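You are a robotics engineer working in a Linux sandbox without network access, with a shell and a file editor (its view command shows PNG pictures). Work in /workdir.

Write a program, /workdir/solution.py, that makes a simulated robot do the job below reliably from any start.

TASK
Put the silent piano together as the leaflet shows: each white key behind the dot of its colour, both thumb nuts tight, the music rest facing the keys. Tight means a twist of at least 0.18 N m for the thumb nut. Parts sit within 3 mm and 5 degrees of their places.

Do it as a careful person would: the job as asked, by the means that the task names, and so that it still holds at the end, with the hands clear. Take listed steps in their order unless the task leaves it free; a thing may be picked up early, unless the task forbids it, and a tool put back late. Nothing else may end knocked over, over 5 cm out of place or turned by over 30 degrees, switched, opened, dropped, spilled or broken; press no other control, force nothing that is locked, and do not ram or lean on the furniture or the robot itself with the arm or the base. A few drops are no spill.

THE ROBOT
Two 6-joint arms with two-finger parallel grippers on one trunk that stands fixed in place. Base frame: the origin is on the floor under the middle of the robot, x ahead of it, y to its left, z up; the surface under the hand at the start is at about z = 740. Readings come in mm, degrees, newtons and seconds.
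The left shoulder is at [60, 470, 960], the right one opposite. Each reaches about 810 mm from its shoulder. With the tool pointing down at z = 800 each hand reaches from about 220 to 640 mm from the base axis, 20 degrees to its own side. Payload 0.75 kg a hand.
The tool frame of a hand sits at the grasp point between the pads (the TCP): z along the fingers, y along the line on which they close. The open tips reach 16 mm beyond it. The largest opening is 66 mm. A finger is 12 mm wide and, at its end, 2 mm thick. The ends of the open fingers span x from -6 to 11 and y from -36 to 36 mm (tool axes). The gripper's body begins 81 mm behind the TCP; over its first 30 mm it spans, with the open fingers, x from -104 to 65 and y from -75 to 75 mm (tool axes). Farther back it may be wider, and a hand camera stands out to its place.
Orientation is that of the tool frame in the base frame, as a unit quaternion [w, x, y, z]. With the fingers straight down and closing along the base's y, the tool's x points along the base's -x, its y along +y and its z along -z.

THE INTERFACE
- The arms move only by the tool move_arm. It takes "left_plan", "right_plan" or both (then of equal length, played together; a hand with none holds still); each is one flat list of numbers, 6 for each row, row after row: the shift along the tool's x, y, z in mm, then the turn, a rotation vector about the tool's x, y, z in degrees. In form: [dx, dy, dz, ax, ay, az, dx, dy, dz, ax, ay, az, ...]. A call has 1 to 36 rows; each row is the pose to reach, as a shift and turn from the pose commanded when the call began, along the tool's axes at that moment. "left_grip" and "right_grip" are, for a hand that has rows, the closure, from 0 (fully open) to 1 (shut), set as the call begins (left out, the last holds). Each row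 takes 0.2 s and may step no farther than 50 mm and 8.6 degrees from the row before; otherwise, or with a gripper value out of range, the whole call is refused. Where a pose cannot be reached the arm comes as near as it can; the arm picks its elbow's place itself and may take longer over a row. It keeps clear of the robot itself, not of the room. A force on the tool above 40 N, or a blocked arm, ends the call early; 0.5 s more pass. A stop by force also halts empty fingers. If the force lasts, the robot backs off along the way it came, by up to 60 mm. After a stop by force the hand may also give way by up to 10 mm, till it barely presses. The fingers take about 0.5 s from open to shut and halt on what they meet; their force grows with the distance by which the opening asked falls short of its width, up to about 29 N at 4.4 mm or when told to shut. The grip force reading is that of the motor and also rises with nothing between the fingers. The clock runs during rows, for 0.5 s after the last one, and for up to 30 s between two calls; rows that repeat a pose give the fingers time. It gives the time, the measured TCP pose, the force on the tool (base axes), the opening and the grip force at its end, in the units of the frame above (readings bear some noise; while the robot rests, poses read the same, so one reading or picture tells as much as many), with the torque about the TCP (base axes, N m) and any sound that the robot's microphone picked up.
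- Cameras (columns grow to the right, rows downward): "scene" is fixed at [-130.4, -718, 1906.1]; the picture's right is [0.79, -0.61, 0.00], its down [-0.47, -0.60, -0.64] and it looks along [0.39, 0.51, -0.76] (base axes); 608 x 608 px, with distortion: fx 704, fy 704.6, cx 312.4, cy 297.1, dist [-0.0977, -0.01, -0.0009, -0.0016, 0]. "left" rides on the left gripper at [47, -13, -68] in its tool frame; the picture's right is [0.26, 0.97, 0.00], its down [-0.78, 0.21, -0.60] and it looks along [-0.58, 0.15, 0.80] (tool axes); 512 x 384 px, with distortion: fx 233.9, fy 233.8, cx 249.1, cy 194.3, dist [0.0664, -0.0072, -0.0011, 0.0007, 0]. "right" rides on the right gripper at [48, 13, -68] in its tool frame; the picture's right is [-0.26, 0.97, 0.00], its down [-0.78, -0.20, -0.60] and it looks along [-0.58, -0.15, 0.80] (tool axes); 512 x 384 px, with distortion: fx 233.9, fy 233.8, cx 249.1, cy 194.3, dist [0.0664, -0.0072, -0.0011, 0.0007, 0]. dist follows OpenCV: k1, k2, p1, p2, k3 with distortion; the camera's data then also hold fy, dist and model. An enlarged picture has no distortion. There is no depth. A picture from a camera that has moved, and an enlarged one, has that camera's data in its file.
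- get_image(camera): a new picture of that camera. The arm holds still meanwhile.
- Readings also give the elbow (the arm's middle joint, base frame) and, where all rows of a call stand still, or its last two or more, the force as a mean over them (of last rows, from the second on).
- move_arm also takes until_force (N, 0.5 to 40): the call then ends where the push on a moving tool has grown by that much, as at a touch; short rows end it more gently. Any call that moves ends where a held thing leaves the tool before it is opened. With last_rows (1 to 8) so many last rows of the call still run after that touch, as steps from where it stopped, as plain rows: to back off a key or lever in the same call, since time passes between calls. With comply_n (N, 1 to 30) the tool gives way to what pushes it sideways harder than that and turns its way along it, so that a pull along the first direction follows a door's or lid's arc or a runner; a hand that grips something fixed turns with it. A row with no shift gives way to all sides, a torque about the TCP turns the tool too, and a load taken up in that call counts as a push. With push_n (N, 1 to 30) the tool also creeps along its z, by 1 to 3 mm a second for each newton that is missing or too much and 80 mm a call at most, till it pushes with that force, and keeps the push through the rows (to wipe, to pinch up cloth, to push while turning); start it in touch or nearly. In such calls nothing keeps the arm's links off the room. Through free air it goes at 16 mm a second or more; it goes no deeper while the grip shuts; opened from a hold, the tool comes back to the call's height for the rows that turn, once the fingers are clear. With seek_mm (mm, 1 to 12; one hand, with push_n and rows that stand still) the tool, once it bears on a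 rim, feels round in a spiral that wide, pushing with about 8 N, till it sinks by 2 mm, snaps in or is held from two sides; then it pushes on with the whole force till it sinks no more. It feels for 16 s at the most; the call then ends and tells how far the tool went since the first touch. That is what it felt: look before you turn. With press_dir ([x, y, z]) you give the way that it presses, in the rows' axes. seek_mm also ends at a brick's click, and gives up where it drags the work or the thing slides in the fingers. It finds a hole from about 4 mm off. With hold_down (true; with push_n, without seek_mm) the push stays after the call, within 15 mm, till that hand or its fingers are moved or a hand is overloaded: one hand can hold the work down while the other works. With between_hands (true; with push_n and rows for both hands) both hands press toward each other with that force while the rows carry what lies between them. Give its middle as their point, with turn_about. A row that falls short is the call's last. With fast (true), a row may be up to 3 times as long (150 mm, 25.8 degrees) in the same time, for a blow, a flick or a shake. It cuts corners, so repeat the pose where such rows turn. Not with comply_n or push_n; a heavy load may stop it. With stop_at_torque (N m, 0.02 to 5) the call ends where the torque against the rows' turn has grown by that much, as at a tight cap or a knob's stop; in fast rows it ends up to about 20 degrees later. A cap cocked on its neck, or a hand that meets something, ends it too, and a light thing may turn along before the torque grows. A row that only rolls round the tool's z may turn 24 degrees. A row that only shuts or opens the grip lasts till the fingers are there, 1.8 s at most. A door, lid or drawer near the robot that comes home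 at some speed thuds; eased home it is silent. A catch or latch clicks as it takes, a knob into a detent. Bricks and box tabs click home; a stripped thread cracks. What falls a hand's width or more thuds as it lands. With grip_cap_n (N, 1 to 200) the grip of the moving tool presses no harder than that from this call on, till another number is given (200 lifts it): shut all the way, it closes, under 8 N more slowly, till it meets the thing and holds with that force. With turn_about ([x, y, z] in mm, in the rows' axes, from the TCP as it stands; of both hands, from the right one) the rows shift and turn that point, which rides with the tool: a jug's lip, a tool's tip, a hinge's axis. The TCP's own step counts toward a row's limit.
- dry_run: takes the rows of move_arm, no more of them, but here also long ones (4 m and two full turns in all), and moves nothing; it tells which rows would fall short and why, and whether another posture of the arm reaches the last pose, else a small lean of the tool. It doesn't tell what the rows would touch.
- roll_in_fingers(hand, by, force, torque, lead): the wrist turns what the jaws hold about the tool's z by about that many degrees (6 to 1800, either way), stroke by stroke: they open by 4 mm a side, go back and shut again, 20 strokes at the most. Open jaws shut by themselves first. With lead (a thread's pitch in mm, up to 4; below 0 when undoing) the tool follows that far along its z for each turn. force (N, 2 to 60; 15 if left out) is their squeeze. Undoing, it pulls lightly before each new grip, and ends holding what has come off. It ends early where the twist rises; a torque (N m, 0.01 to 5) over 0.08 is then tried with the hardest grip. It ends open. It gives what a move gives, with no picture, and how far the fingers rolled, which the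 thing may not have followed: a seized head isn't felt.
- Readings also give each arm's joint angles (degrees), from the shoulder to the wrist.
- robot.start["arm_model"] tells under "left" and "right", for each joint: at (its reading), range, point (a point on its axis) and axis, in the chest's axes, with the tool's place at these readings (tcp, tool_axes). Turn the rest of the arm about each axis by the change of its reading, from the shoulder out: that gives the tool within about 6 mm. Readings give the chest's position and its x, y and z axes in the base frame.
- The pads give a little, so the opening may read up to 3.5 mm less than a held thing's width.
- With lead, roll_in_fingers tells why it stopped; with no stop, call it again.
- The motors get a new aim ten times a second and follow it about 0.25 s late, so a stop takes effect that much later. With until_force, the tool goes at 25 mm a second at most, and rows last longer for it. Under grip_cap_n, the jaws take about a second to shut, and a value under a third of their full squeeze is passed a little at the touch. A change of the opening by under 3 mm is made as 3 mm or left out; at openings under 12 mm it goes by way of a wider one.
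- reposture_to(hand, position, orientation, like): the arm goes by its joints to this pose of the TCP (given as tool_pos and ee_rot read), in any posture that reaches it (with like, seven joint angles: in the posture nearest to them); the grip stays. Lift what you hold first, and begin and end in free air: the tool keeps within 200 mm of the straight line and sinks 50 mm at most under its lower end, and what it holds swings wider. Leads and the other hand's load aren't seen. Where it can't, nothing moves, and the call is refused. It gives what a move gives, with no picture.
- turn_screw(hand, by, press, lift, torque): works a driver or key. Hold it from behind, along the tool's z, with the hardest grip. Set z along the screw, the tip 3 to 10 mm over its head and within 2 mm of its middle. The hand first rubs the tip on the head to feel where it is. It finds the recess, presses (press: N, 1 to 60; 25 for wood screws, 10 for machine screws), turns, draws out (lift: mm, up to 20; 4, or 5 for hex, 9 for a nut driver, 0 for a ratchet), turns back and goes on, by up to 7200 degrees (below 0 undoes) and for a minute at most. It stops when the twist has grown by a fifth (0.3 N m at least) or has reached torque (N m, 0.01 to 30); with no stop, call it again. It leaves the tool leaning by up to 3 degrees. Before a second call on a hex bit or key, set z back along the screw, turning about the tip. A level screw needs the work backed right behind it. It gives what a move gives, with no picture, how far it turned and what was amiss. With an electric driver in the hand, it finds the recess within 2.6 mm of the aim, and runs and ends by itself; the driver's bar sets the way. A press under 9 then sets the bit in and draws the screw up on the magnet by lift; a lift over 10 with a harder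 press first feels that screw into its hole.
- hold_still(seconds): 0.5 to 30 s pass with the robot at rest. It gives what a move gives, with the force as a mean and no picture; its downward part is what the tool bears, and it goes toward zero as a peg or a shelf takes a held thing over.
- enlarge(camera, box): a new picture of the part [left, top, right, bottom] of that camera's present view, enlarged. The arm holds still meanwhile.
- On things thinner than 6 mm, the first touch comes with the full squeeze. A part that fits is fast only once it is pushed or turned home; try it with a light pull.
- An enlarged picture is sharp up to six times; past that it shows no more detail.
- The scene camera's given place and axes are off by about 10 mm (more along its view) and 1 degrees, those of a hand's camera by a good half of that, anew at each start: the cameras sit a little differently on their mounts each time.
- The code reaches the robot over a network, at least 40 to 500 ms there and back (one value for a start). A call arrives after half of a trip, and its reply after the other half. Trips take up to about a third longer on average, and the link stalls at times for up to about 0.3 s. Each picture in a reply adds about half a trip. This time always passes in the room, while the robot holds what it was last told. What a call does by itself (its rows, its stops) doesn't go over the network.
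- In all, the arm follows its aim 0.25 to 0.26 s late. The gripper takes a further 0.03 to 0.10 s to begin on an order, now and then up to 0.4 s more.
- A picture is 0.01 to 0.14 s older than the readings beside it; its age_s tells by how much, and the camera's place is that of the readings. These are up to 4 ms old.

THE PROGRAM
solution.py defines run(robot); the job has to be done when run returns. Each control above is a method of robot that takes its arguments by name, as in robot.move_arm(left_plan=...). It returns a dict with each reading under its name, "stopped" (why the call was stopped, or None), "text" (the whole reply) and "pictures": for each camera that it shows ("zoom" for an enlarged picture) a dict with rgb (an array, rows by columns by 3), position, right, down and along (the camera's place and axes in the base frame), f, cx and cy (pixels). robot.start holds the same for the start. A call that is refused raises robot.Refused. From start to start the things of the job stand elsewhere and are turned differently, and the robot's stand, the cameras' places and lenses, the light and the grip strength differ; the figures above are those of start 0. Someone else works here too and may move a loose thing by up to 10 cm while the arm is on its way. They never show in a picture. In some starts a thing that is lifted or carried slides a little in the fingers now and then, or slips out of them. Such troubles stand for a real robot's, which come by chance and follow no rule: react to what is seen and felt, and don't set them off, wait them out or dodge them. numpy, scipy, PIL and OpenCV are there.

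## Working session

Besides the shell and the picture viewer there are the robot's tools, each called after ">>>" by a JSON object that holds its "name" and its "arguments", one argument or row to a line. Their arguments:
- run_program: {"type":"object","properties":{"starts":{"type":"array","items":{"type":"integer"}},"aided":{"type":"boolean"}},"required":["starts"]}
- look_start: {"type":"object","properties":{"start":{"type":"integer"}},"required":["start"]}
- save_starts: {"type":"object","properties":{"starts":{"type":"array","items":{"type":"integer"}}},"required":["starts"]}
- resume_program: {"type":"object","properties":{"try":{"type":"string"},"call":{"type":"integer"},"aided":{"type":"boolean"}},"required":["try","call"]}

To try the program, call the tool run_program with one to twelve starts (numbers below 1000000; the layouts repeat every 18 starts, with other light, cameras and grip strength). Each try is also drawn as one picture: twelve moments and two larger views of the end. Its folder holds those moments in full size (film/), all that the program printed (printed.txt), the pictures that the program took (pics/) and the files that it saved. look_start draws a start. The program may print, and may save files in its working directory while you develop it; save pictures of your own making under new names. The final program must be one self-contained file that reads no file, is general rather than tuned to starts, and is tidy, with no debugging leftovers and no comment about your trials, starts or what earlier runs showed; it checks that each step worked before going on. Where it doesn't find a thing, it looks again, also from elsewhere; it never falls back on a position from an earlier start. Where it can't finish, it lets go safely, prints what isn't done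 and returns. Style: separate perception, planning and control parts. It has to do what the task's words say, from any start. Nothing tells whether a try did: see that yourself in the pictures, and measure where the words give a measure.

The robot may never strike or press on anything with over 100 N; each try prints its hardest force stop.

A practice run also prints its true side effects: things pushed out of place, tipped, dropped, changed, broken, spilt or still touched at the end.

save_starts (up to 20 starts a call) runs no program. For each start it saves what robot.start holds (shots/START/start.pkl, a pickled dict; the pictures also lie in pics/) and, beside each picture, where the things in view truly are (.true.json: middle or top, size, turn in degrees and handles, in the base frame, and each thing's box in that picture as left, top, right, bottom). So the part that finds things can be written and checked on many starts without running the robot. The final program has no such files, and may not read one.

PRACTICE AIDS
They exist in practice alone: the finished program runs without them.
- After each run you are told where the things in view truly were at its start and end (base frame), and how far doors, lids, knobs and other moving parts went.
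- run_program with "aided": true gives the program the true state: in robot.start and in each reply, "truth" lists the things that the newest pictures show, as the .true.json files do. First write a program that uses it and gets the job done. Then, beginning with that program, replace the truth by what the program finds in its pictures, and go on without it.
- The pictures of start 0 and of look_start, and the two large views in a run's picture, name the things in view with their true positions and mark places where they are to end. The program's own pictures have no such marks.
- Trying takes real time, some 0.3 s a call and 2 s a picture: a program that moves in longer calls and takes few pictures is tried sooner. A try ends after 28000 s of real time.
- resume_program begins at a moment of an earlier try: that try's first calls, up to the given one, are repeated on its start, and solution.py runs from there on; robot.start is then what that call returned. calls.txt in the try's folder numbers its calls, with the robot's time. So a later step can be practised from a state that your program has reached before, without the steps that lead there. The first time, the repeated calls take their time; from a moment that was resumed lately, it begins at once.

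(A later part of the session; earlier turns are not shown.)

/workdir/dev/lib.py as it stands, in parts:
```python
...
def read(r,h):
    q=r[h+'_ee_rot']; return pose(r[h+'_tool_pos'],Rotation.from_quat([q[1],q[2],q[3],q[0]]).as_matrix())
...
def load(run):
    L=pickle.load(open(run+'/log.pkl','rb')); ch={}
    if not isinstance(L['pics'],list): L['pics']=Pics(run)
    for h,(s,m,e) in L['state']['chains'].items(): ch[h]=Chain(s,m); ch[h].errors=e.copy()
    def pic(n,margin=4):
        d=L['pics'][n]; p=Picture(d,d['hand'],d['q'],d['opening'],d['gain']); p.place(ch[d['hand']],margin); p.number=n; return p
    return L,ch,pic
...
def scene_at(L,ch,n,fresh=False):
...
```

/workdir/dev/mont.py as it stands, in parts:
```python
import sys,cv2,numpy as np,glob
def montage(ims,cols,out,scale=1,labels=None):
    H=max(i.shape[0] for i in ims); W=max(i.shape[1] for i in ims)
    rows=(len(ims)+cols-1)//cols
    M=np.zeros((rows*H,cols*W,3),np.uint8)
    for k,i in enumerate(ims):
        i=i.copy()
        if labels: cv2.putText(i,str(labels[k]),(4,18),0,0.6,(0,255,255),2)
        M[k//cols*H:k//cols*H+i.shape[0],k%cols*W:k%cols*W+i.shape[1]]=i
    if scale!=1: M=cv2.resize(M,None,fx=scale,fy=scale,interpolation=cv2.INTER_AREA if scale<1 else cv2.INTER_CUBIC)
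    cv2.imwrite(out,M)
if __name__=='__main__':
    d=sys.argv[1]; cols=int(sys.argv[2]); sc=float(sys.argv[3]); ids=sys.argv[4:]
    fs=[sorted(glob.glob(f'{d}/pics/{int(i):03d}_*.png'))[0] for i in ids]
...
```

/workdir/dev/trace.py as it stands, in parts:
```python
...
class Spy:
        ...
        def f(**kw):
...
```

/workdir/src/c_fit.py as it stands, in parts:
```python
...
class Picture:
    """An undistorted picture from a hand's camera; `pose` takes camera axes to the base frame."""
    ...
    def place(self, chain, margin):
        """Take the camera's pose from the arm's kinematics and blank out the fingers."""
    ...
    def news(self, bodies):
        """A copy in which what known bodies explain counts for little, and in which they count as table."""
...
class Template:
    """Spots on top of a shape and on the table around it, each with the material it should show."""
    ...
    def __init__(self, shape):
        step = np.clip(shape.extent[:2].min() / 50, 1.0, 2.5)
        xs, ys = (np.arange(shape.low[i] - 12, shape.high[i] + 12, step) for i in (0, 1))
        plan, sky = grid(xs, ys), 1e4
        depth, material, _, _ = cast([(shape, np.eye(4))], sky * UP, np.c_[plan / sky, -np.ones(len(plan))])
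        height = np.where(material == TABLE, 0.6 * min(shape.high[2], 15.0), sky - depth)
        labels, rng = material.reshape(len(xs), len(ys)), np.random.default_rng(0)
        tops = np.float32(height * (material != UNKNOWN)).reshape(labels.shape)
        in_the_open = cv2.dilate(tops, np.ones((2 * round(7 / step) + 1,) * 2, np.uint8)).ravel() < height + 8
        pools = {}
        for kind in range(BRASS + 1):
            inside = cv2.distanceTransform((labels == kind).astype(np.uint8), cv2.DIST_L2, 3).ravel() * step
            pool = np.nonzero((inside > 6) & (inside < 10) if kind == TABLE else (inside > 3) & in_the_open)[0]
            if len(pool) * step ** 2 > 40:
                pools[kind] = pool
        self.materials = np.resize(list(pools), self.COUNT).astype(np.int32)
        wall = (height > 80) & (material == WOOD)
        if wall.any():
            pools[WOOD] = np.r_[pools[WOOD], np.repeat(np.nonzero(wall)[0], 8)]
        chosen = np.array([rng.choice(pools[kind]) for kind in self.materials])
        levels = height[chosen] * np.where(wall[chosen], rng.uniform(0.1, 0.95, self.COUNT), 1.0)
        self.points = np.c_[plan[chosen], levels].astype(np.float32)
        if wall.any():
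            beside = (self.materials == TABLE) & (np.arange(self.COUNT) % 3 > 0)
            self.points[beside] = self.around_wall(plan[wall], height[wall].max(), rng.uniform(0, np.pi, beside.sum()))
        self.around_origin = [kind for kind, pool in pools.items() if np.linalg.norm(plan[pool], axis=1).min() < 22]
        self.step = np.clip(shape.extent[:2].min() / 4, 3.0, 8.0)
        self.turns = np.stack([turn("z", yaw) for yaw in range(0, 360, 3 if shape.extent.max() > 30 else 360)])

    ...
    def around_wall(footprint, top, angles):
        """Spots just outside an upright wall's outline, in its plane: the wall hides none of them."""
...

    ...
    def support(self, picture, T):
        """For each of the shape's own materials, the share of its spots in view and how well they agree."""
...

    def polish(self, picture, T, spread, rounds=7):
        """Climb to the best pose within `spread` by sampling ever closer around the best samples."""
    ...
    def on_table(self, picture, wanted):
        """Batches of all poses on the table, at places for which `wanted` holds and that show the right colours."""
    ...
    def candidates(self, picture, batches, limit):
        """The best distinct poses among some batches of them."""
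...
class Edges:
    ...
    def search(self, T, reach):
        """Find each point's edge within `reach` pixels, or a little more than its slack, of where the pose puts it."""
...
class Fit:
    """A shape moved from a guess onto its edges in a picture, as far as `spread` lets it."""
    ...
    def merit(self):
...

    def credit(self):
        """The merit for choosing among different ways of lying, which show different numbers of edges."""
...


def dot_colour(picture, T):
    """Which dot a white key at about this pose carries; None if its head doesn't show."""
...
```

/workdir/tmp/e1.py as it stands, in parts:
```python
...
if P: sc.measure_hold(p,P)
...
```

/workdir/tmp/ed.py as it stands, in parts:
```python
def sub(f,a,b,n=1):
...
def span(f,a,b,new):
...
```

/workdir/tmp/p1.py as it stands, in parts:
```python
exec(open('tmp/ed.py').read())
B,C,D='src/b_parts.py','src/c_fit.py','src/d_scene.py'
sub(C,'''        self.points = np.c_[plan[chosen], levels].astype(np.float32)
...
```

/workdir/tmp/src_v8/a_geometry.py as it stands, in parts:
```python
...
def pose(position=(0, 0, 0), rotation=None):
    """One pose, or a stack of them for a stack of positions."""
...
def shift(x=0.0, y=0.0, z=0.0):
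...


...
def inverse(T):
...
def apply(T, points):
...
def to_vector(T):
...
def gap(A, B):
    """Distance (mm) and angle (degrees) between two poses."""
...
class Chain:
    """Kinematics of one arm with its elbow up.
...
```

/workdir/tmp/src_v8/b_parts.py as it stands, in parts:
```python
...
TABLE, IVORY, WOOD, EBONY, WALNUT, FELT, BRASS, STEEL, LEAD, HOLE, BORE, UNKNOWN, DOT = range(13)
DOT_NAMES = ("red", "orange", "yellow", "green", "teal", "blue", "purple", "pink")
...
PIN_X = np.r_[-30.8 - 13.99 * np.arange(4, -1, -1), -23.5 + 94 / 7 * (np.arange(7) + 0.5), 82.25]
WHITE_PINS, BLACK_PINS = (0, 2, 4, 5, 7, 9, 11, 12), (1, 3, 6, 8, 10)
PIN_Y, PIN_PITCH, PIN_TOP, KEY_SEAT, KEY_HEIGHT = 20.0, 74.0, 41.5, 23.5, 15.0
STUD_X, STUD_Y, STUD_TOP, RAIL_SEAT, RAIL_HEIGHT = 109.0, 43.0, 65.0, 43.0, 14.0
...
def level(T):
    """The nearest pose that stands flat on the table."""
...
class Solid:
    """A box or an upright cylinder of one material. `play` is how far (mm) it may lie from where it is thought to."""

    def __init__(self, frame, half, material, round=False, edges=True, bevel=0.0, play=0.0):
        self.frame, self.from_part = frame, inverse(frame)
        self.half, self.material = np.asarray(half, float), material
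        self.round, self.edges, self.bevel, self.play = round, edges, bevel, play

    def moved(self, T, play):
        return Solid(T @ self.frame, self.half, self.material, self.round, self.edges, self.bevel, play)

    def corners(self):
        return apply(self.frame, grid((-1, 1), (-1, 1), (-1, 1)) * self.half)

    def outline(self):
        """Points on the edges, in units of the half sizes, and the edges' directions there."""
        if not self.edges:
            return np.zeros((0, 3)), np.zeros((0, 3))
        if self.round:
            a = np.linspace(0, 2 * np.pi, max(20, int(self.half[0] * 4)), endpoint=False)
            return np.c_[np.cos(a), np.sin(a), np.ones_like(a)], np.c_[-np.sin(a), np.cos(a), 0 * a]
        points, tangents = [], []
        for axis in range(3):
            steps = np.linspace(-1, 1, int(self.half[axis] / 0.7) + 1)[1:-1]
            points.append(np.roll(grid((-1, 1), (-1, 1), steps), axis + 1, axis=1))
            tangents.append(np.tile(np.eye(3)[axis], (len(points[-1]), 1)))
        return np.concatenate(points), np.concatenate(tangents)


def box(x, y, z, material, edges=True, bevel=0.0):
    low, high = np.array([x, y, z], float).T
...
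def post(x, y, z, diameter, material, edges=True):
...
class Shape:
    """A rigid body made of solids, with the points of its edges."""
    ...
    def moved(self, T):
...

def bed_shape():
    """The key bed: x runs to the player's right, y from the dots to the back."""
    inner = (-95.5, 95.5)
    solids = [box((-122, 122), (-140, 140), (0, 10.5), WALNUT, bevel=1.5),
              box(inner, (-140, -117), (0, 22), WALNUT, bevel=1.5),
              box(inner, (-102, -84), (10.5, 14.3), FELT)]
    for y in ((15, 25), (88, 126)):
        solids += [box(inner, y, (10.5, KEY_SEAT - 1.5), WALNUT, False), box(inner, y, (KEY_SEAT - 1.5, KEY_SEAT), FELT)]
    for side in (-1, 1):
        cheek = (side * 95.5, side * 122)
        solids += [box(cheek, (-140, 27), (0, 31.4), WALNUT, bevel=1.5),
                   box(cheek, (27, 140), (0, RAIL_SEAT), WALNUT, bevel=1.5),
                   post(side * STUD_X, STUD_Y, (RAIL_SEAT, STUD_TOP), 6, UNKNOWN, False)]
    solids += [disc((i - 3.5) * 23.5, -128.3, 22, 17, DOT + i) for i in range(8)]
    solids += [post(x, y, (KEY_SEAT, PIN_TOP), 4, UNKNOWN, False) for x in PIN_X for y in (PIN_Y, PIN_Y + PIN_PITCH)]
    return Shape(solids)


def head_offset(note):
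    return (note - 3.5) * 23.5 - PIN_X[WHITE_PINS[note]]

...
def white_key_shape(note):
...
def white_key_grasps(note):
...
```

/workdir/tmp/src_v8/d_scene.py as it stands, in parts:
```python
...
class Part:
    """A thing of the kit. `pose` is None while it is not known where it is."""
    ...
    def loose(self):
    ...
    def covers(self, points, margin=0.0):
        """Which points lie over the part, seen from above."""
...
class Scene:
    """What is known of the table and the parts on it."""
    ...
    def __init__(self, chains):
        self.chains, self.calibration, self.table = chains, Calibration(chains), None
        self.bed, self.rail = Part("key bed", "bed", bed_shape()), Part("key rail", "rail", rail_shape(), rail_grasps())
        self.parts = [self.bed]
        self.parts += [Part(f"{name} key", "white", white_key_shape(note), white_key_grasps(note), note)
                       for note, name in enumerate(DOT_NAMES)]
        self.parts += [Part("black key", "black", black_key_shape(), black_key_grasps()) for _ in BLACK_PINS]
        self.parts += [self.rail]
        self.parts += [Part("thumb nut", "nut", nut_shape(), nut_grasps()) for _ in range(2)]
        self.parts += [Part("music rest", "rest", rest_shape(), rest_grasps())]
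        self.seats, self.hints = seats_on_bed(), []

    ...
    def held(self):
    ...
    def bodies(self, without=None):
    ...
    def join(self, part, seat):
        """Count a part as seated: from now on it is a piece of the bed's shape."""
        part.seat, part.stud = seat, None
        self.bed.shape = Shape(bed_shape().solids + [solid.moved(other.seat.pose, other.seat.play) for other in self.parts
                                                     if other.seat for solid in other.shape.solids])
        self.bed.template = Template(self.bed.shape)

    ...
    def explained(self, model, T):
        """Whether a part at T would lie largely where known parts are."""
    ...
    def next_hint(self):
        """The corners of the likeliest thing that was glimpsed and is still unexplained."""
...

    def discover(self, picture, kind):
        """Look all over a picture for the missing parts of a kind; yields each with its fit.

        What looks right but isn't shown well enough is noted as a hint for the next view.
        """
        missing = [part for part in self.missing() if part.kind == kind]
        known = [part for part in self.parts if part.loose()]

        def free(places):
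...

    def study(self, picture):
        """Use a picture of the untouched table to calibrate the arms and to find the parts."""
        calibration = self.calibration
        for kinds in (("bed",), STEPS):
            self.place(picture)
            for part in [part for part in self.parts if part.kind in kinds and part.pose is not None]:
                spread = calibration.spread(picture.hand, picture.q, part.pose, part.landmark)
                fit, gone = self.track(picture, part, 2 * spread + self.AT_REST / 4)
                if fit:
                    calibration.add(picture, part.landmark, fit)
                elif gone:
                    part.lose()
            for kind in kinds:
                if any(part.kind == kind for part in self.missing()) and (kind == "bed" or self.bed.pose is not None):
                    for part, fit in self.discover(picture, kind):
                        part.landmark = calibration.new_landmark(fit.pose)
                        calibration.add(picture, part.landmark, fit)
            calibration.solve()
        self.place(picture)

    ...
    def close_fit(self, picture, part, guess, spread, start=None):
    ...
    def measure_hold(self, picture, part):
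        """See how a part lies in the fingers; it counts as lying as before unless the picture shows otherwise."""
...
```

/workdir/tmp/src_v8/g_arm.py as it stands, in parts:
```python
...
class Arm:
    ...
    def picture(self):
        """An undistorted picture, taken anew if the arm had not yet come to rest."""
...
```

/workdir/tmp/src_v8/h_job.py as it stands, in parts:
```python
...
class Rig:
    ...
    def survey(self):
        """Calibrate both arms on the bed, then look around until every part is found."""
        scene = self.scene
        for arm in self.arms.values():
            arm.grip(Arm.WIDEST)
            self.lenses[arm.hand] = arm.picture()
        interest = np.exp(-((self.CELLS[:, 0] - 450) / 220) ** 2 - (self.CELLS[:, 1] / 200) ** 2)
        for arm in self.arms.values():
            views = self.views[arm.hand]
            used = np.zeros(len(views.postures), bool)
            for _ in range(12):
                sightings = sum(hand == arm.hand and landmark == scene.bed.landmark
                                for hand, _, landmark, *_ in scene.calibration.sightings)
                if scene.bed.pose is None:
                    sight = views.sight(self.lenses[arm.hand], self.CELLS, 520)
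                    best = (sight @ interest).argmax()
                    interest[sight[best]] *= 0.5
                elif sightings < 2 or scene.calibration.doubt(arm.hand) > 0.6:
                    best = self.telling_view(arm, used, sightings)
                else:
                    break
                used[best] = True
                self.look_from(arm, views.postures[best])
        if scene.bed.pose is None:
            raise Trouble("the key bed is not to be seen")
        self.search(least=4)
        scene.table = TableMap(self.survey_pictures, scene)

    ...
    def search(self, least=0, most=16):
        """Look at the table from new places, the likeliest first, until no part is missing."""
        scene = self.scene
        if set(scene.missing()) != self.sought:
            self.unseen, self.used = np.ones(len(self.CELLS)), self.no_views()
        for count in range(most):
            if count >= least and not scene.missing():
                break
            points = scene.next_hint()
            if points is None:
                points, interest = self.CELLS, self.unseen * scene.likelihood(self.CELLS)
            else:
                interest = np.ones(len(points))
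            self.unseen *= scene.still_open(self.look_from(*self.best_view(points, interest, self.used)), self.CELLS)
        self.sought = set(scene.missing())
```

```bash
cd /workdir; cat > tmp/p2.py <<'E'
exec(open('tmp/ed.py').read())
B,C,D='src/b_parts.py','src/c_fit.py','src/d_scene.py'
sub(C,'''        self.points = np.c_[plan[chosen], levels].astype(np.float32)
        if wall.any():
            beside = (self.materials == TABLE) & (np.arange(self.COUNT) % 3 > 0)
            self.points[beside] = self.around_wall(plan[wall], height[wall].max(), rng.uniform(0, np.pi, beside.sum()))
        self.around_origin = [kind for kind, pool in pools.items() if np.linalg.norm(plan[pool], axis=1).min() < 22]
''','''        self.points = np.c_[plan[chosen], levels].astype(np.float32)
        self.around_origin = [kind for kind, pool in pools.items() if np.linalg.norm(plan[pool], axis=1).min() < 22]
        if wall.any():
            beside = (self.materials == TABLE) & (np.arange(self.COUNT) % 4 > 1)
            self.points[beside] = self.around_wall(plan[wall], height[wall].max(), rng.uniform(0, np.pi, beside.sum()))
            self.around_origin = [WOOD]
''')
E
python3 tmp/p2.py; cat > tmp/s4.py <<'E'
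exec(open('/workdir/dev/lib.py').read())
import re
tot=Counter(); cand=Template.candidates; ont=Template.on_table
for run in sorted(glob.glob('runs/01[67]_*'))[int(sys.argv[1])::2]:
    L,ch,pic=load(run); txt=open(run+'/notes.txt').read().split('SURVEYED')[0]
    T=None
    for n in range(12,len(L['pics'])):
        r=L['pics'][n]['parts'][-1]
        if r[1] is not None and r[2] is None: T=r[1]; break
    if T is None: continue
    out=[]
    for n in map(int,re.findall(r'look \w+ pic (\d+)',txt)):
        p=pic(n); sc=scene_at(L,ch,n+1); part=sc.parts[-1]; sh,ag=part.template.support(p,T)
        if sh.max()>0.45 and np.linalg.norm(T[:3,3]-p.pose[:3,3])<600:
            o=''
            for nm,extra,nw in (('3',0,0),('6',3,0),('news',0,1),('news6',3,1)):
                part.pose=None; news=p.news(sc.bodies()) if nw else p
                Template.candidates=lambda s,pp,b,l: cand(s,news,b,l+extra)
                sc.hints=[]; f=list(sc.discover(p,'rest'))
                ok='Y' if f and gap(part.pose,T)[0]<8 and gap(part.pose,T)[1]<5 else 'F' if f else 'h' if any(gap(h[2],T)[0]<40 for h in sc.hints) else '-'
                o+=ok; tot[nm,ok]+=1
            out.append('%d:%s'%(n,o))
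    print(run[5:],' '.join(out),flush=True)
print(sorted(tot.items()))
E
python3 tmp/s4.py 0 > tmp/o0 & python3 tmp/s4.py 1 > tmp/o1; wait; cat tmp/o0 tmp/o1
```

```text
016_start0 2:YY-h 13:YYYY 16:YYYY
016_start12 12:YYYY 16:-Y-Y 18:hhhh
016_start14 12:hh-h 14:YYYY
016_start16 16:YYYY
016_start3 10:hhhh 12:YYYY 16:hhhh
016_start8 17:YYYY 18:YYYY
017_start18 2:---- 3:YYYY 7:YYYY 10:-Y-- 17:----
017_start20 2:---- 9:hYhh 10:YYYY 13:hhhh 15:hhhh 17:---- 18:----
017_start22 18:YYYY 19:YYYY
017_start25 2:---F 4:---- 9:YY-Y 13:YYYY 14:YYYY
017_start28 16:YYYY 17:hhhh 18:YYYY
017_start34 18:hhhh 22:YYYY 23:YYYY
[(('3', '-'), 9), (('3', 'Y'), 21), (('3', 'h'), 9), (('6', '-'), 7), (('6', 'Y'), 24), (('6', 'h'), 8), (('news', '-'), 12), (('news', 'Y'), 19), (('news', 'h'), 8), (('news6', '-'), 7), (('news6', 'F'), 1), (('news6', 'Y'), 21), (('news6', 'h'), 10)]
016_start10 9:FFFF 10:---- 12:hhhh 16:YYYY
016_start13 11:YYYY 12:-h-h 15:-h-h 17:YYYY
016_start15 11:YYYY 13:YYYY
016_start17 9:-Y-Y 14:----
016_start6 12:hhhh 13:---- 19:YYYY
016_start9 10:YYYY 13:---- 21:hhhF
017_start19 18:hhhh 20:YYYY
017_start21 11:YYYY
017_start23 Traceback (most recent call last):
  File "/workdir/tmp/s4.py", line 13, in <module>
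    p=pic(n); sc=scene_at(L,ch,n+1); part=sc.parts[-1]; sh,ag=part.template.support(p,T)
                 ~~~~~~~~^^^^^^^^^^
  File "<string>", line 48, in scene_at
  File "<string>", line 23, in __getitem__
FileNotFoundError: [Errno 2] No such file or directory: 'runs/017_start27/p/11.pkl'
```

```bash
cd /workdir; cat > tmp/p3.py <<'E'
exec(open('tmp/ed.py').read())
B,C,D,H='src/b_parts.py','src/c_fit.py','src/d_scene.py','src/h_job.py'
span(D,'    def discover(self, picture, kind):','    def study(self, picture):','''    def identify(self, picture, model, guess):
        """Fit a part like `model` near a guess. Returns the fit and, for a white key, its note if that shows:
        of the one that the dot names and those of like hue, the one whose shape fits best."""
        spread = self.ROUGH * (4 if model is self.bed else 1) + self.calibration.spread(picture.hand, picture.q, guess)
        start = model.template.polish(picture, guess, spread)
        note = dot_colour(picture, start) if model.kind == "white" else None
        rivals = [model] if note is None else [self.white_keys[(note + step) % 8] for step in (0, -1, 1)]
        fits = {part: Fit(picture, part.shape, guess, 4 * spread, self.bodies(part), start) for part in rivals}
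        best = max(fits, key=lambda part: fits[part].merit() * (1.0 if part is rivals[0] else 0.8))
        return fits[best], None if note is None else best.note

    def discover(self, picture, kind):
        """Look all over a picture for the missing parts of a kind; yields each with its fit.

        What looks right but isn't shown well enough is noted as a hint for the next view,
        and so is the former place of a white key that turns up elsewhere.
        """
        missing = [part for part in self.missing() if part.kind == kind]
        known = [part for part in self.parts if part.loose()]

        def free(places):
            near = np.linalg.norm(places - picture.pose[:3, 3], axis=1) < 620
            return near & ~np.any([part.covers(places) for part in known] or [~near], axis=0)

        model = self.white_keys[1] if kind == "white" else missing[0]
        guesses = model.template.candidates(picture, model.template.on_table(picture, free), len(missing) + (5 if kind == "rest" else 2))
        sightings = [self.identify(picture, model, guess) for guess in guesses if not self.explained(model, guess)]
        for fit, note in sorted(sightings, key=lambda sighting: -sighting[0].credit()):
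            waiting = [part for part in missing if part.pose is None]
            if not waiting or self.explained(model, fit.pose):
                continue
            part = next((part for part in waiting + [key for key in self.white_keys if key in known and note is not None]
                         if part.note == note), None)
            shown, agreement = (part or model).template.support(picture, fit.pose)
            if part and fit.pinned and fit.share > 0.58 and agreement > 0.3 and shown.min() > 0.3 and shown.mean() > 0.45:
                self.hints += [(fit.count, part, part.pose)] * (part in known)
                part.pose = fit.pose
                yield part, fit
            elif fit.count > 30 and fit.share > 0.4 and agreement > 0.5:
                self.hints.append((fit.count, model, fit.pose))

''')
sub(D,'''        self.parts = [self.bed]
        self.parts += [Part(f"{name} key", "white", white_key_shape(note), white_key_grasps(note), note)
                       for note, name in enumerate(DOT_NAMES)]
''','''        self.white_keys = [Part(f"{name} key", "white", white_key_shape(note), white_key_grasps(note), note)
                           for note, name in enumerate(DOT_NAMES)]
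        self.parts = [self.bed, *self.white_keys]
''')
sub(H,"            points = scene.next_hint()\n","            points = scene.next_hint() if count < 3 or count % 2 else None\n")
sub(H,"self.search(least=4)","self.search(least=4, most=26)")
E
python3 tmp/p3.py; cat > tmp/s2.py <<'E'
exec(open('/workdir/dev/lib.py').read())
import re
for run in sorted(glob.glob('runs/01[67]_*'))[int(sys.argv[1])::2]:
    L,ch0,pic=load(run); ch={h:Chain(c.shoulder,c.mount) for h,c in ch0.items()}; sc=Scene(ch); out=[]; t0=time.time()
    txt=open(run+'/notes.txt').read().split('SURVEYED')[0]; was=[]
    for n,m in re.findall(r'look \w+ pic (\d+).*missing (.*)',txt):
        try: d=L['pics'][int(n)]
        except Exception: continue
        p=Picture(d,d['hand'],d['q'],d['opening'],d['gain']); p.place(ch[d['hand']],4); sc.study(p); m=eval(m); m=m if isinstance(m,int) else len(m); out.append(len(sc.missing())-m)
    S=L['surveyed']; S=S[1] if isinstance(S,tuple) else S; bad=[]
    for p in sc.parts:
        if p.pose is None: bad.append('no '+p.name); continue
        d=min([gap(r[1],p.pose)[0] for r in S['parts'] if r[0]==p.name and r[1] is not None],default=999)
        if d>3: bad.append('%s %.0f'%(p.name,d))
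    print(run[5:],' '.join(map(str,out)),bad,'%.0fs'%(time.time()-t0),flush=True)
E
python3 tmp/s2.py 0 > tmp/o0 2>&1 & python3 tmp/s2.py 1 > tmp/o1 2>&1; wait; cat tmp/o0 tmp/o1
```

```text
016_start0 -1 -1 0 0 0 0 0 0 0 -1 -1 0 0 0 0 ['black key 85'] 29s
016_start12 0 0 0 0 0 0 0 0 0 0 0 0 0 0 0 0 0 [] 31s
016_start14 0 0 0 0 0 0 0 0 0 0 0 0 0 0 0 [] 31s
016_start16 0 0 0 0 1 1 1 1 1 1 1 1 1 1 1 1 1 1 1 0 ['black key 122'] 43s
016_start3 0 0 0 0 0 0 0 0 0 0 0 0 0 0 0 [] 27s
016_start8 0 0 0 0 -1 -1 -1 -1 -1 -1 -1 -1 -1 -1 -1 0 0 [] 33s
017_start18 1 0 0 0 0 0 0 0 0 0 0 0 0 0 0 0 [] 30s
017_start20 0 0 0 0 0 0 0 0 0 0 0 0 0 0 0 0 0 [] 28s
017_start22 0 0 0 0 0 0 0 0 0 0 0 0 0 0 0 0 0 0 [] 35s
017_start25 0 0 0 0 0 0 0 0 0 0 0 0 0 [] 24s
017_start28 0 1 1 1 0 0 0 0 0 0 0 0 0 0 -1 -1 0 [] 28s
017_start34 0 0 0 0 0 0 0 0 0 0 0 0 0 0 0 0 0 0 0 0 0 0 0 0 [] 56s
016_start10 0 0 0 0 0 0 0 1 1 1 -1 -1 -1 -1 0 0 ['black key 46'] 29s
016_start13 0 0 0 0 0 0 0 0 0 1 0 0 0 0 0 0 ['black key 75'] 29s
016_start15 0 0 0 0 0 0 0 0 0 -1 -1 0 0 0 0 [] 30s
016_start17 0 2 1 1 1 1 0 1 1 1 1 1 0 0 0 0 ['black key 58', 'black key 124'] 30s
016_start6 0 0 0 0 0 0 0 0 0 0 0 0 0 0 0 0 0 0 0 0 [] 34s
016_start9 0 0 0 0 0 0 0 0 0 0 0 0 0 0 0 0 0 0 0 0 [] 40s
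017_start19 0 0 0 0 0 0 0 0 0 0 0 0 0 0 0 0 0 0 0 0 0 [] 49s
017_start21 0 0 0 0 0 0 0 0 0 0 0 0 0 0 0 0 ['music rest 4'] 26s
017_start23 -1 -1 -1 -1 -1 -1 1 1 1 1 1 1 0 0 -1 -1 -1 -1 -1 -1 -1 -1 -1 -1 -1 -1 -1 -1 -1 -1 ['red key 171', 'pink key 999', 'no black key', 'no music rest'] 62s
017_start27 0 0 0 0 0 0 0 0 0 0 0 0 0 0 0 0 0 0 0 0 [] 39s
017_start29 0 0 0 0 0 0 0 0 0 -1 -1 -1 -1 -1 -1 -1 -1 -1 -1 -1 -1 -1 -1 -1 -1 -1 -1 ['music rest 999'] 51s
017_start35 0 0 -1 -1 -1 -1 -1 -1 -1 -1 -1 -1 -1 -1 -1 -1 -1 -1 -1 -1 -1 0 [] 40s
```

```bash
cd /workdir; cat > tmp/n1.py <<'E'
exec(open('/workdir/dev/lib.py').read())
import re
rng=np.random.default_rng(0); R=[]
for run in sorted(glob.glob('runs/017_*'))[int(sys.argv[1])::2]:
    if '35' in run or '23' in run: continue
    L,ch,pic=load(run); N=open(run+'/notes.txt').read().split('\n')
    for i,l in enumerate(N):
        if '  on stud' not in l: continue
        n=int(re.search(r'pic (\d+)',N[i-1]).group(1))
        try: p=pic(n); sc=scene_at(L,ch,n); nxt=L['pics'][n+1]['parts']
        except Exception: continue
        tool=ch[p.hand].tool(p.q); nut=min([q for q in sc.parts if q.kind=='nut' and q.seat is None and q.pose is not None],key=lambda q:gap(q.pose,tool)[0])
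        sc.measure_hold(p,nut); B0=sc.bed.pose; seat=min([s for s in sc.seats if s.kind=='nut'],key=lambda s:gap(B0@s.pose,nut.pose)[0]); o=[]
        for d in ((0,0),(1.5,1.5),(-1.5,-1.5),(1.5,-1.5),(-1.5,1.5)):
            g=level(B0)@shift(*d); f=sc.close_fit(p,sc.bed,g,sc.AT_REST); o.append(np.r_[apply(inverse(f.pose@seat.pose)@nut.pose,(0,0,0)),f.share,f.count])
        o=np.array(o); R.append(o); print(run[-7:],n,o.mean(0),o[:,:3].std(0))
R=np.array(R); R[...,2]-=6.5; print('rms',np.sqrt((R[...,:3]**2).mean((0,1))),'mean',R.mean((0,1)))
E
python3 tmp/n1.py 0 > tmp/o0 2>&1 & python3 tmp/n1.py 1 > tmp/o1 2>&1; wait; cat tmp/o0 tmp/o1
```

```text
start18 158 [  0.47   0.02   6.89   0.84 493.  ] [0.   0.01 0.01]
start18 189 [  0.03   1.25   7.01   0.74 345.  ] [0.01 0.01 0.01]
start20 142 [ -0.07  -0.34   6.11   0.52 179.4 ] [0.   0.05 0.04]
start20 167 [  0.09  -0.06   7.02   0.37 124.8 ] [0.   0.39 0.19]
start22 134 [ -0.24   0.63   6.33   0.84 269.6 ] [0.01 0.01 0.03]
start22 158 [ -0.05  -0.66   6.25   0.44 139.4 ] [0.01 0.32 0.11]
start25 165 [  0.13  -0.14   6.75   0.57 382.4 ] [0.   0.01 0.01]
start25 189 [  0.15   0.13   6.65   0.78 388.  ] [0.01 0.02 0.03]
start28 143 [ -0.11   0.19   6.29   0.68 244.  ] [0.01 0.03 0.06]
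start28 164 [  0.12  -0.2    6.44   0.48 207.6 ] [0.01 0.01 0.02]
start34 133 [  0.28  -0.28   6.51   0.65 248.6 ] [0.03 0.03 0.06]
start34 154 [  0.22  -0.29   6.83   0.55 149.8 ] [0.01 0.33 0.15]
rms [0.2  0.51 0.32] mean [  0.08   0.02   0.09   0.62 264.3 ]
start19 134 [  0.36   0.02   6.22   0.5  124.8 ] [0.04 0.03 0.05]
start19 185 [  0.04   0.64   6.9    0.35 110.  ] [0.04 0.61 0.18]
start21 134 [ -0.02   0.26   5.81   0.57 190.6 ] [0.   0.04 0.04]
start21 153 [  0.39  -0.28   6.88   0.92 355.8 ] [0.17 0.4  0.24]
start27 149 [ -0.04  -0.17   6.56   0.38 149.4 ] [0.01 0.27 0.12]
start27 165 [ -0.19  -0.26   6.57   0.62 258.  ] [0.02 0.02 0.04]
start29 228 [ -0.31   0.     6.54   0.45 137.  ] [0.01 0.03 0.04]
start29 251 [  0.01  -0.09   6.1    0.61 230.2 ] [0.04 0.01 0.07]
rms [0.24 0.4  0.38] mean [  0.03   0.02  -0.06   0.55 194.47]
```

```bash
cd /workdir; cat > tmp/p4.py <<'E'
exec(open('tmp/ed.py').read())
B,C,D,H='src/b_parts.py','src/c_fit.py','src/d_scene.py','src/h_job.py'
sub(B,'''    """A box or an upright cylinder of one material. `play` is how far (mm) it may lie from where it is thought to."""''',
'''    """A box or an upright cylinder of one material.

    One of a seated part has a `play`, how far (mm) it may lie from its place; its lower edges are lost in shadow.
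    """''')
sub(B,'''        return np.concatenate(points), np.concatenate(tangents)


def box(''','''        lit = (np.concatenate(points)[:, 2] > -1) | (self.play == 0)
        return np.concatenate(points)[lit], np.concatenate(tangents)[lit]


def box(''')
sub(B,'''def bed_shape():
    """The key bed: x runs to the player's right, y from the dots to the back."""''','''def bed_shape(seated=()):
    """The key bed with the `seated` parts: x runs to the player's right, y from the dots to the back."""''')
sub(B,'''    solids += [post(x, y, (KEY_SEAT, PIN_TOP), 4, UNKNOWN, False) for x in PIN_X for y in (PIN_Y, PIN_Y + PIN_PITCH)]
''','''    solids += [post(x, y, (KEY_SEAT, PIN_TOP), 4, UNKNOWN, False) for x in PIN_X for y in (PIN_Y, PIN_Y + PIN_PITCH)]
    for part in seated:
        solids += [solid.moved(part.seat.pose, part.seat.play) for solid in part.shape.solids]
        solids += [post(x, y, (KEY_SEAT + KEY_HEIGHT, PIN_TOP + 0.05), 4.3, BORE)
                   for x, y, z in apply(part.seat.pose, part.seat.holes) if z == KEY_SEAT]
''')
span(D,"        self.bed.shape = Shape(bed_shape().solids","        self.bed.template =","        self.bed.shape = bed_shape([other for other in self.parts if other.seat])\n")
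E
python3 tmp/p4.py; python3 tmp/n1.py 0 > tmp/o0 2>&1 & python3 tmp/n1.py 1 > tmp/o1 2>&1; wait; cat tmp/o0 tmp/o1;  python3 tmp/e1.py 017_start19:152 2>&1 | grep -v Warn | tail -12
```

```text
start18 158 [  0.43   0.07   6.88   0.82 530.2 ] [0.01 0.01 0.01]
start18 189 [ -0.     1.26   7.     0.83 403.2 ] [0.01 0.01 0.01]
start20 142 [ -0.02  -0.33   6.02   0.66 248.8 ] [0.01 0.   0.02]
start20 167 [  0.15   0.06   7.53   0.7  194.8 ] [0.03 0.04 0.3 ]
start22 134 [ -0.22   0.61   6.35   0.78 355.2 ] [0.02 0.02 0.03]
start22 158 [ -0.04  -0.43   6.29   0.71 131.  ] [0.01 0.31 0.11]
start25 165 [  0.12  -0.13   6.72   0.58 417.  ] [0.01 0.01 0.03]
start25 189 [  0.09  -0.04   6.45   0.75 414.4 ] [0.   0.01 0.01]
start28 143 [ -0.13   0.27   6.37   0.82 227.8 ] [0.   0.12 0.17]
start28 164 [  0.17  -0.24   6.64   0.68 228.  ] [0.03 0.06 0.13]
start34 133 [  0.19  -0.07   6.44   0.7  303.2 ] [0.02 0.01 0.04]
start34 154 [  0.35  -0.23   7.24   0.66 166.6 ] [0.04 0.07 0.18]
rms [0.2  0.46 0.46] mean [  0.09   0.07   0.16   0.72 301.68]
start19 134 [ -0.     0.45   6.38   0.62 167.8 ] [0.1  0.09 0.04]
start19 185 [  0.13   0.51   7.12   0.66 129.2 ] [0.   0.03 0.01]
start21 134 [ -0.01   0.07   5.61   0.7  190.6 ] [0.01 0.02 0.04]
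start21 153 [  0.37  -0.25   6.86   0.8  365.2 ] [0.05 0.11 0.08]
start27 149 [ -0.04  -0.11   6.58   0.75 143.2 ] [0.01 0.29 0.13]
start27 165 [ -0.26  -0.14   6.49   0.73 357.2 ] [0.01 0.01 0.03]
start29 228 [ -0.32   0.01   6.56   0.59 176.2 ] [0.   0.03 0.03]
start29 251 [  0.07  -0.07   6.17   0.73 285.6 ] [0.03 0.02 0.07]
rms [0.21 0.29 0.43] mean [ -0.01   0.06  -0.03   0.7  226.88]
  print(k,len(ii),'found %.2f'%e.found[ii].mean(),'miss %.1f'%np.nanmedian(m[ii]),'slack %.1f'%e.slack[ii].mean(),e.colours[i].mean(1).round(),prof.round())
[('key bed', [437.0, -221.0, 772.0], None), ('key rail', [479.0, -227.0, 796.0], None)]
bed [ 441.01 -216.07  740.12] -96.75512816200649
(-0.0, -140.0, 31.0) 8 found 0.00 miss nan slack 1.0 [121.  87.] [ 31.  33.  32.  36.  99. 109. 112. 109. 111.]
(-122.0, -0.0, 31.0) 43 found 0.91 miss -0.9 slack 1.0 [ 87. 121.] [103. 105. 104. 111. 117. 135. 137. 134. 135.]
(-122.0, 0.0, 43.0) 26 found 1.00 miss -0.3 slack 1.1 [ 87. 121.] [ 77.  81.  87.  93. 102. 114. 113. 116. 120.]
(-0.0, 92.0, 42.0) 7 found 1.00 miss 1.3 slack 1.0 [155.  78.] [137. 138. 137. 135. 108.  82. 116.  90.  69.]
(0.0, 29.0, 57.0) 7 found 0.00 miss nan slack 3.7 [155.  87.] [52. 51. 51. 63. 74. 73. 68. 69. 73.]
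(-122.0, 0.0, 57.0) 11 found 1.00 miss 1.1 slack 4.1 [ 87. 121.] [ 80.  83.  83.  97. 142. 148. 145. 144. 144.]
```

View /workdir/tmp/v.png

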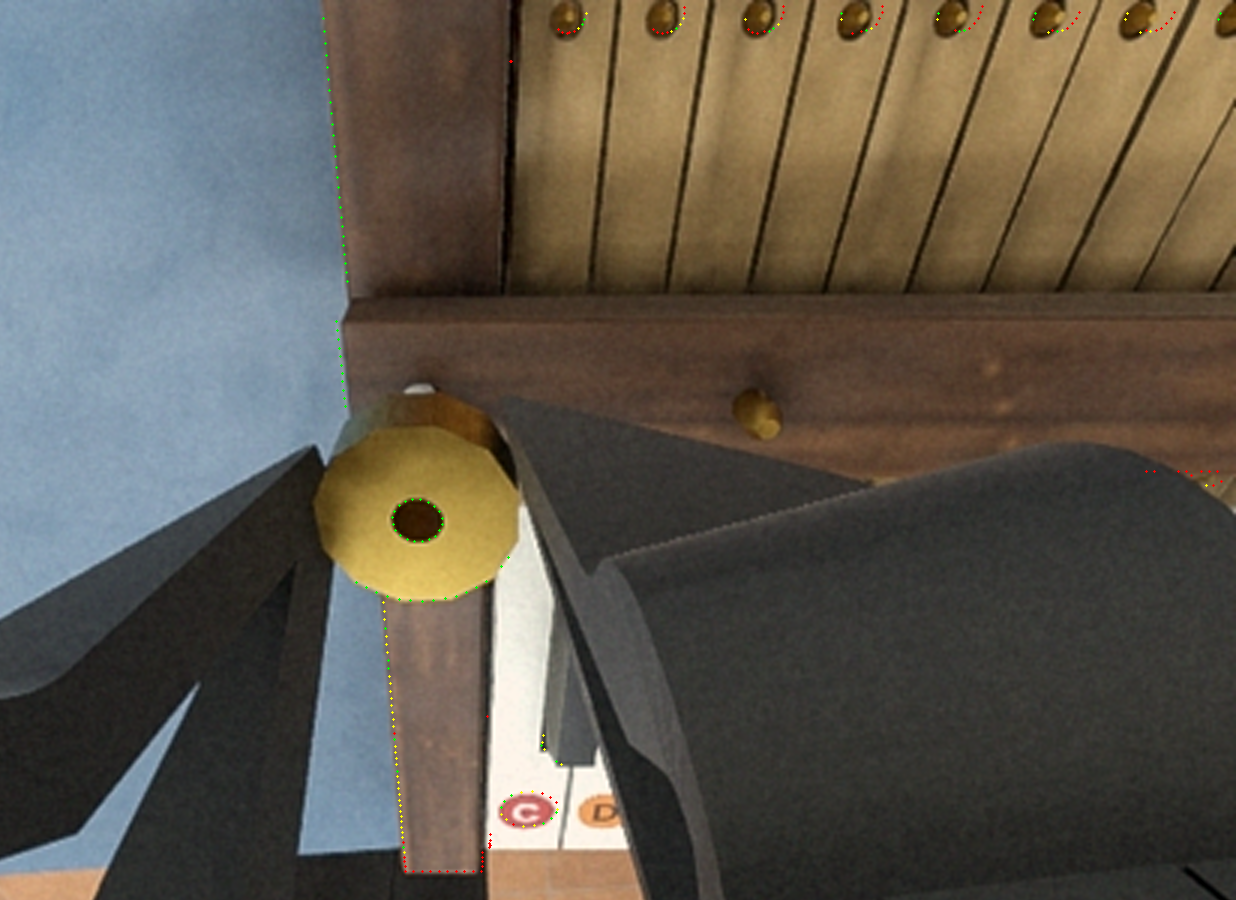

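```bash
cd /workdir; cat > tmp/p5.py <<'E'
exec(open('tmp/ed.py').read())
B='src/b_parts.py'
span(B,"    solids += [post(x, y, (KEY_SEAT, PIN_TOP), 4, UNKNOWN, False)","    return Shape(solids)",'''    solids += [solid.moved(part.seat.pose, part.seat.play) for part in seated for solid in part.shape.solids]
    keyed = [part.seat.pose[0, 3] for part in seated if part.kind in ("white", "black")]
    for x, y in product(PIN_X, (PIN_Y, PIN_Y + PIN_PITCH)):
        solids.append(post(x, y, (KEY_SEAT, PIN_SHOULDER), 4.4, BORE) if x in keyed
                      else post(x, y, (KEY_SEAT, PIN_TOP), 4, UNKNOWN, False))
''')
sub(B,"PIN_Y, PIN_PITCH, PIN_TOP, KEY_SEAT, KEY_HEIGHT = 20.0, 74.0, 41.5, 23.5, 15.0","PIN_Y, PIN_PITCH, PIN_SHOULDER, PIN_TOP = 20.0, 74.0, 40.2, 41.5\nKEY_SEAT, KEY_HEIGHT = 23.5, 15.0")
E
python3 tmp/p5.py; sed -i 's/^import re$/import re; PIN_SHOULDER=float(os.environ.get("PS",PIN_SHOULDER))/' tmp/n1.py; for ps in 39.0 39.6 40.2 40.8; do PS=$ps python3 tmp/n1.py 0 > tmp/o0 2>&1 & PS=$ps python3 tmp/n1.py 1 > tmp/o1 2>&1; wait; echo $ps; tail -qn1 tmp/o0 tmp/o1; cat tmp/o0 tmp/o1 | grep start | awk '{gsub(/[][]/,""); printf "%s ",$5}'; echo; done
```

```text
39.0
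rms [0.19 0.57 0.28] mean [  0.11   0.03   0.03   0.79 338.52]
rms [0.16 0.3  0.31] mean [  0.     0.08  -0.08   0.78 258.48]
6.67 6.95 5.89 6.66 6.41 6.29 6.83 6.33 6.72 6.44 6.6 6.5 6.19 6.83 5.87 6.73 6.58 6.49 6.31 6.37 
39.6
rms [0.17 0.57 0.3 ] mean [  0.08   0.04   0.11   0.77 310.62]
rms [0.15 0.3  0.31] mean [ -0.02   0.14  -0.01   0.76 233.8 ]
6.73 7.03 6.02 6.94 6.39 6.29 6.77 6.43 6.75 6.57 6.59 6.81 6.38 7.1 5.97 6.67 6.58 6.48 6.49 6.23 
40.2
rms [0.19 0.47 0.36] mean [  0.07   0.08   0.13   0.76 310.25]
rms [0.17 0.25 0.31] mean [ -0.05   0.09  -0.03   0.74 234.72]
6.81 7.03 6.12 7.26 6.32 6.29 6.75 6.46 6.54 6.6 6.46 6.96 6.44 6.93 5.84 6.69 6.58 6.5 6.54 6.21 
40.8
rms [0.21 0.49 0.42] mean [  0.07   0.1    0.16   0.74 302.92]
rms [0.19 0.26 0.33] mean [ -0.06   0.09  -0.03   0.72 233.72]
6.85 7.01 6.09 7.54 6.31 6.29 6.73 6.54 6.54 6.63 6.42 7.02 6.42 6.99 5.83 6.71 6.58 6.49 6.59 6.17 
```

```bash
cd /workdir; sed -i 's/20.0, 74.0, 40.2, 41.5/20.0, 74.0, 39.6, 41.5/' src/b_parts.py; awk -F'[][ ]' '$2>=480 && $2<=530' runs/017_start35/notes.txt | grep -v -E "feel" | cut -c1-170 | head -50; cat > tmp/n2.py <<'E'
exec(open('/workdir/dev/lib.py').read())
run=sys.argv[1]; L,ch,pic=load('runs/'+run)
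for n in map(int,sys.argv[2:]):
    p=pic(n); sc=scene_at(L,ch,n); B0=sc.bed.pose
    if sc.held(): sc.measure_hold(p,sc.held())
    for sp in (sc.AT_REST,sc.NUDGED):
        f=sc.close_fit(p,sc.bed,level(B0),sp); print(n,f.count,'%.2f'%f.share,to_vector(inverse(B0)@f.pose),apply(f.pose,(-109,43,0)),apply(f.pose,(109,43,0)))
E
python3 tmp/n2.py 017_start35 155 156 157 158 159 160 161
```

```text
[481 1083]   bed pic 151 [ 0.21  0.11 -0.13  0.03  0.05 -0.02] 648/0.89
[482 1087]   ease [-1.48 -0.21 -1.81  0.1   0.3   0.29] dq [-0.04  0.15  0.11  0.27  0.23 -0.37] [-1  1  1  1 -1 -1]
[483 1090]   ease [-0.92  1.68  1.33 -0.09  0.02  0.04] dq [ 0.21 -0.13 -0.05 -0.18  0.06  0.34] [-1  1 -1  1 -1 -1]
[484 1091]   grip 0.0 -> 27.0
[486 1094] TROUBLE in follow_bed the key bed isn't where it was
[487 1098]   grip 41.0 -> 41.3
[488 1100] RECOVER
[491 1107] look right pic 153 doubt 0.40 missing []
[491 1107] FETCH thumb nut right 2,3,4/0 yaw60 cost 0.0 at [ 484.61 -391.15] 
[493 1115]   confirm thumb nut pic 154 [-0.19 -0.01  0.04  0.   -0.01  0.  ] 136/0.27 103/0.17 53/1.00
[494 1118]   ease [-0.62  0.52  0.07 -0.07  0.01 -0.16] dq [ 0.11 -0.07  0.12 -0.09 -0.03  0.34] [-1  1  1 -1 -1  1]
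[495 1120]   grip 0.0 -> 24.7
[497 1121]   hold pic 155 [ 0.08  0.12 -0.06  0.01 -0.    0.  ] 36/1.00
[497 1121] INSERT thumb nut [109.  43.  57.] lift 0.0 q [  30.   48.   63.   -1.   67. -147.]
[500 1133]   hold pic 156 [ 0.01 -0.02  0.03 -0.03  0.02  0.  ] 35/0.97
[500 1133]   bed pic 156 [ 0.28 -0.26 -0.43  0.08 -0.19  0.17] 116/0.50
[500 1133]   offsets [ 0.65 -1.05 24.06]
[501 1137]   ease [ 1.27  1.16  2.13  0.12 -0.12  0.12] dq [ 0.02  0.09 -0.61  0.05  0.35 -0.12] [-1  1  1 -1 -1  1]
[502 1139]   ease [ 0.99  1.18 -0.17  0.26  0.08  0.06] dq [-0.04  0.3  -0.53  0.28  0.18 -0.19] [-1  1  1 -1 -1  1]
[503 1142]   ease [-0.47  1.27  0.48  0.1  -0.04 -0.08] dq [ 0.12 -0.06  0.01  0.07 -0.04  0.18] [-1  1  1 -1 -1  1]
[504 1144]   ease [ 0.45 -0.07  0.79  0.11 -0.25  0.25] dq [-0.02 -0.2   0.22 -0.03 -0.29 -0.26] [-1  1  1 -1 -1  1]
[505 1144]   hold pic 157 [-0.   -0.01  0.04 -0.06  0.03  0.  ] 35/1.00
[505 1144]   bed pic 157 [-0.23 -0.1   0.3  -0.   -0.03  0.18] 106/0.48 105/0.48
[505 1144]   offsets [ 1.01 -0.52 12.09]
[506 1148]   ease [-1.63  0.3  -0.07  0.14  0.01  0.06] dq [ 0.06 -0.33  0.65  0.14 -0.38 -0.04] [-1  1  1 -1 -1  1]
[507 1150]   ease [ 0.22  0.72  0.71 -0.14  0.08 -0.27] dq [ 0.09  0.18 -0.49 -0.09  0.45  0.38] [-1  1  1 -1 -1  1]
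[508 1150]   hold pic 158 [ 0.02 -0.   -0.   -0.01  0.    0.  ] 35/0.97
[508 1150]   bed pic 158 [ 0.01  0.07  0.22 -0.03 -0.02 -0.02] 116/0.51
[508 1150]   offsets [ 0.11  0.33 12.22]
[508 1150] SCREW start stroke 300.0 end -297.5 tilt 0
[510 1153]   hold pic 159 [ 0.01  0.01  0.1  -0.15  0.08  0.  ] 34/1.00
[510 1153]   bed pic 159 [ 0.29  0.12 -0.5   0.05  0.07 -0.11] 116/0.41 116/0.41
[510 1153]   on stud [1.67 1.74 7.72]
[512 1164]   twist -297.5 stop False turned -298 from [ 2.24 -0.62  1.03] dragged [ 2.67 -4.85 -0.83] pull 0 h 6.5
[513 1165]   grip 45.5 -> 45.5
[517 1172]   ease [ 0.28  0.86 -0.39  0.05  0.01 -0.  ] dq [ 0.05  0.17 -0.24  0.05  0.06  0.03] [-1  1  1 -1 -1  1]
[518 1172]   bed pic 160 [-0.13 -0.41 -0.07 -0.    0.04 -0.29] 202/0.48 201/0.47
[518 1172]   on_stud pic 160 None thought 6.5 [-0.  -0.   6.5] 5/0.16
[519 1175]   grip 0.0 -> 0.0
[519 1175] TROUBLE in tighten the fingers didn't close on the thumb nut
[519 1175] RECOVER
[520 1177]   grip 45.5 -> 45.5
[523 1180]   bed pic 161 [ 0.06  0.58  0.27  0.15 -0.06  0.06] 274/0.69
[523 1180]   on_stud pic 161 None thought 6.5 [0.   0.01 6.5 ] 2/0.07
[523 1180] TROUBLE in step the thumb nut has come off its stud
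[523 1180] RECOVER
[525 1188]   find_again thumb nut pic 162 None 0/0.00 0/0.00 0/0.00 0/0.00 2/0.10 5/0.24 4/0.15
[525 1188] look right pic 162 doubt 0.40 missing ['thumb']
[527 1195]   find_again thumb nut pic 163 None 0/0.00 0/0.00 0/0.00 0/0.00 2/0.10 4/0.20 4/0.20
[527 1195] look right pic 163 doubt 0.40 missing ['thumb']
155 0 0.00 [ 0.    0.   -0.64  0.13 -0.17 -0.  ] [544.97   9.19 740.  ] [ 534.37 -208.56  740.  ]
155 0 0.00 [ 0.    0.   -0.64  0.13 -0.17 -0.  ] [544.97   9.19 740.  ] [ 534.37 -208.56  740.  ]
156 197 0.79 [ 0.27 -0.34 -0.5   0.1  -0.2   0.14] [544.36   9.05 740.05] [ 534.28 -208.71  740.18]
156 197 0.79 [ 0.26 -0.35 -0.53  0.1  -0.21  0.15] [544.34   9.07 740.  ] [ 534.28 -208.7   740.16]
157 170 0.78 [-0.27 -0.38  0.05 -0.05 -0.05  0.17] [543.71   9.49 740.07] [ 534.38 -208.31  740.31]
157 170 0.78 [-0.28 -0.4   0.04 -0.06 -0.04  0.17] [543.68   9.51 740.05] [ 534.37 -208.29  740.28]
158 184 0.80 [-0.01 -0.16  0.04 -0.05 -0.02 -0.05] [543.9    9.41 740.34] [ 534.43 -208.38  740.61]
158 184 0.80 [-0.01 -0.16  0.03 -0.04 -0.02 -0.05] [543.9    9.42 740.33] [ 534.42 -208.37  740.6 ]
159 178 0.79 [ 0.24  0.02 -0.63  0.03  0.06 -0.09] [544.25   9.1  740.03] [ 534.55 -208.69  740.08]
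159 176 0.78 [ 0.26  0.03 -0.61  0.04  0.05 -0.1 ] [544.28   9.07 740.04] [ 534.55 -208.71  740.12]
160 253 0.85 [-0.11 -0.08  0.24  0.09 -0.01 -0.26] [544.79   8.93 740.49] [ 534.04 -208.8   740.54]
160 254 0.85 [-0.12 -0.08  0.22  0.09 -0.01 -0.26] [544.8    8.93 740.47] [ 534.04 -208.8   740.52]
161 389 0.84 [ 0.05  0.51  0.14  0.16 -0.12  0.06] [544.91   8.91 740.25] [ 534.27 -208.83  740.55]
161 386 0.83 [ 0.05  0.51  0.14  0.16 -0.12  0.06] [544.91   8.91 740.24] [ 534.27 -208.83  740.56]
```

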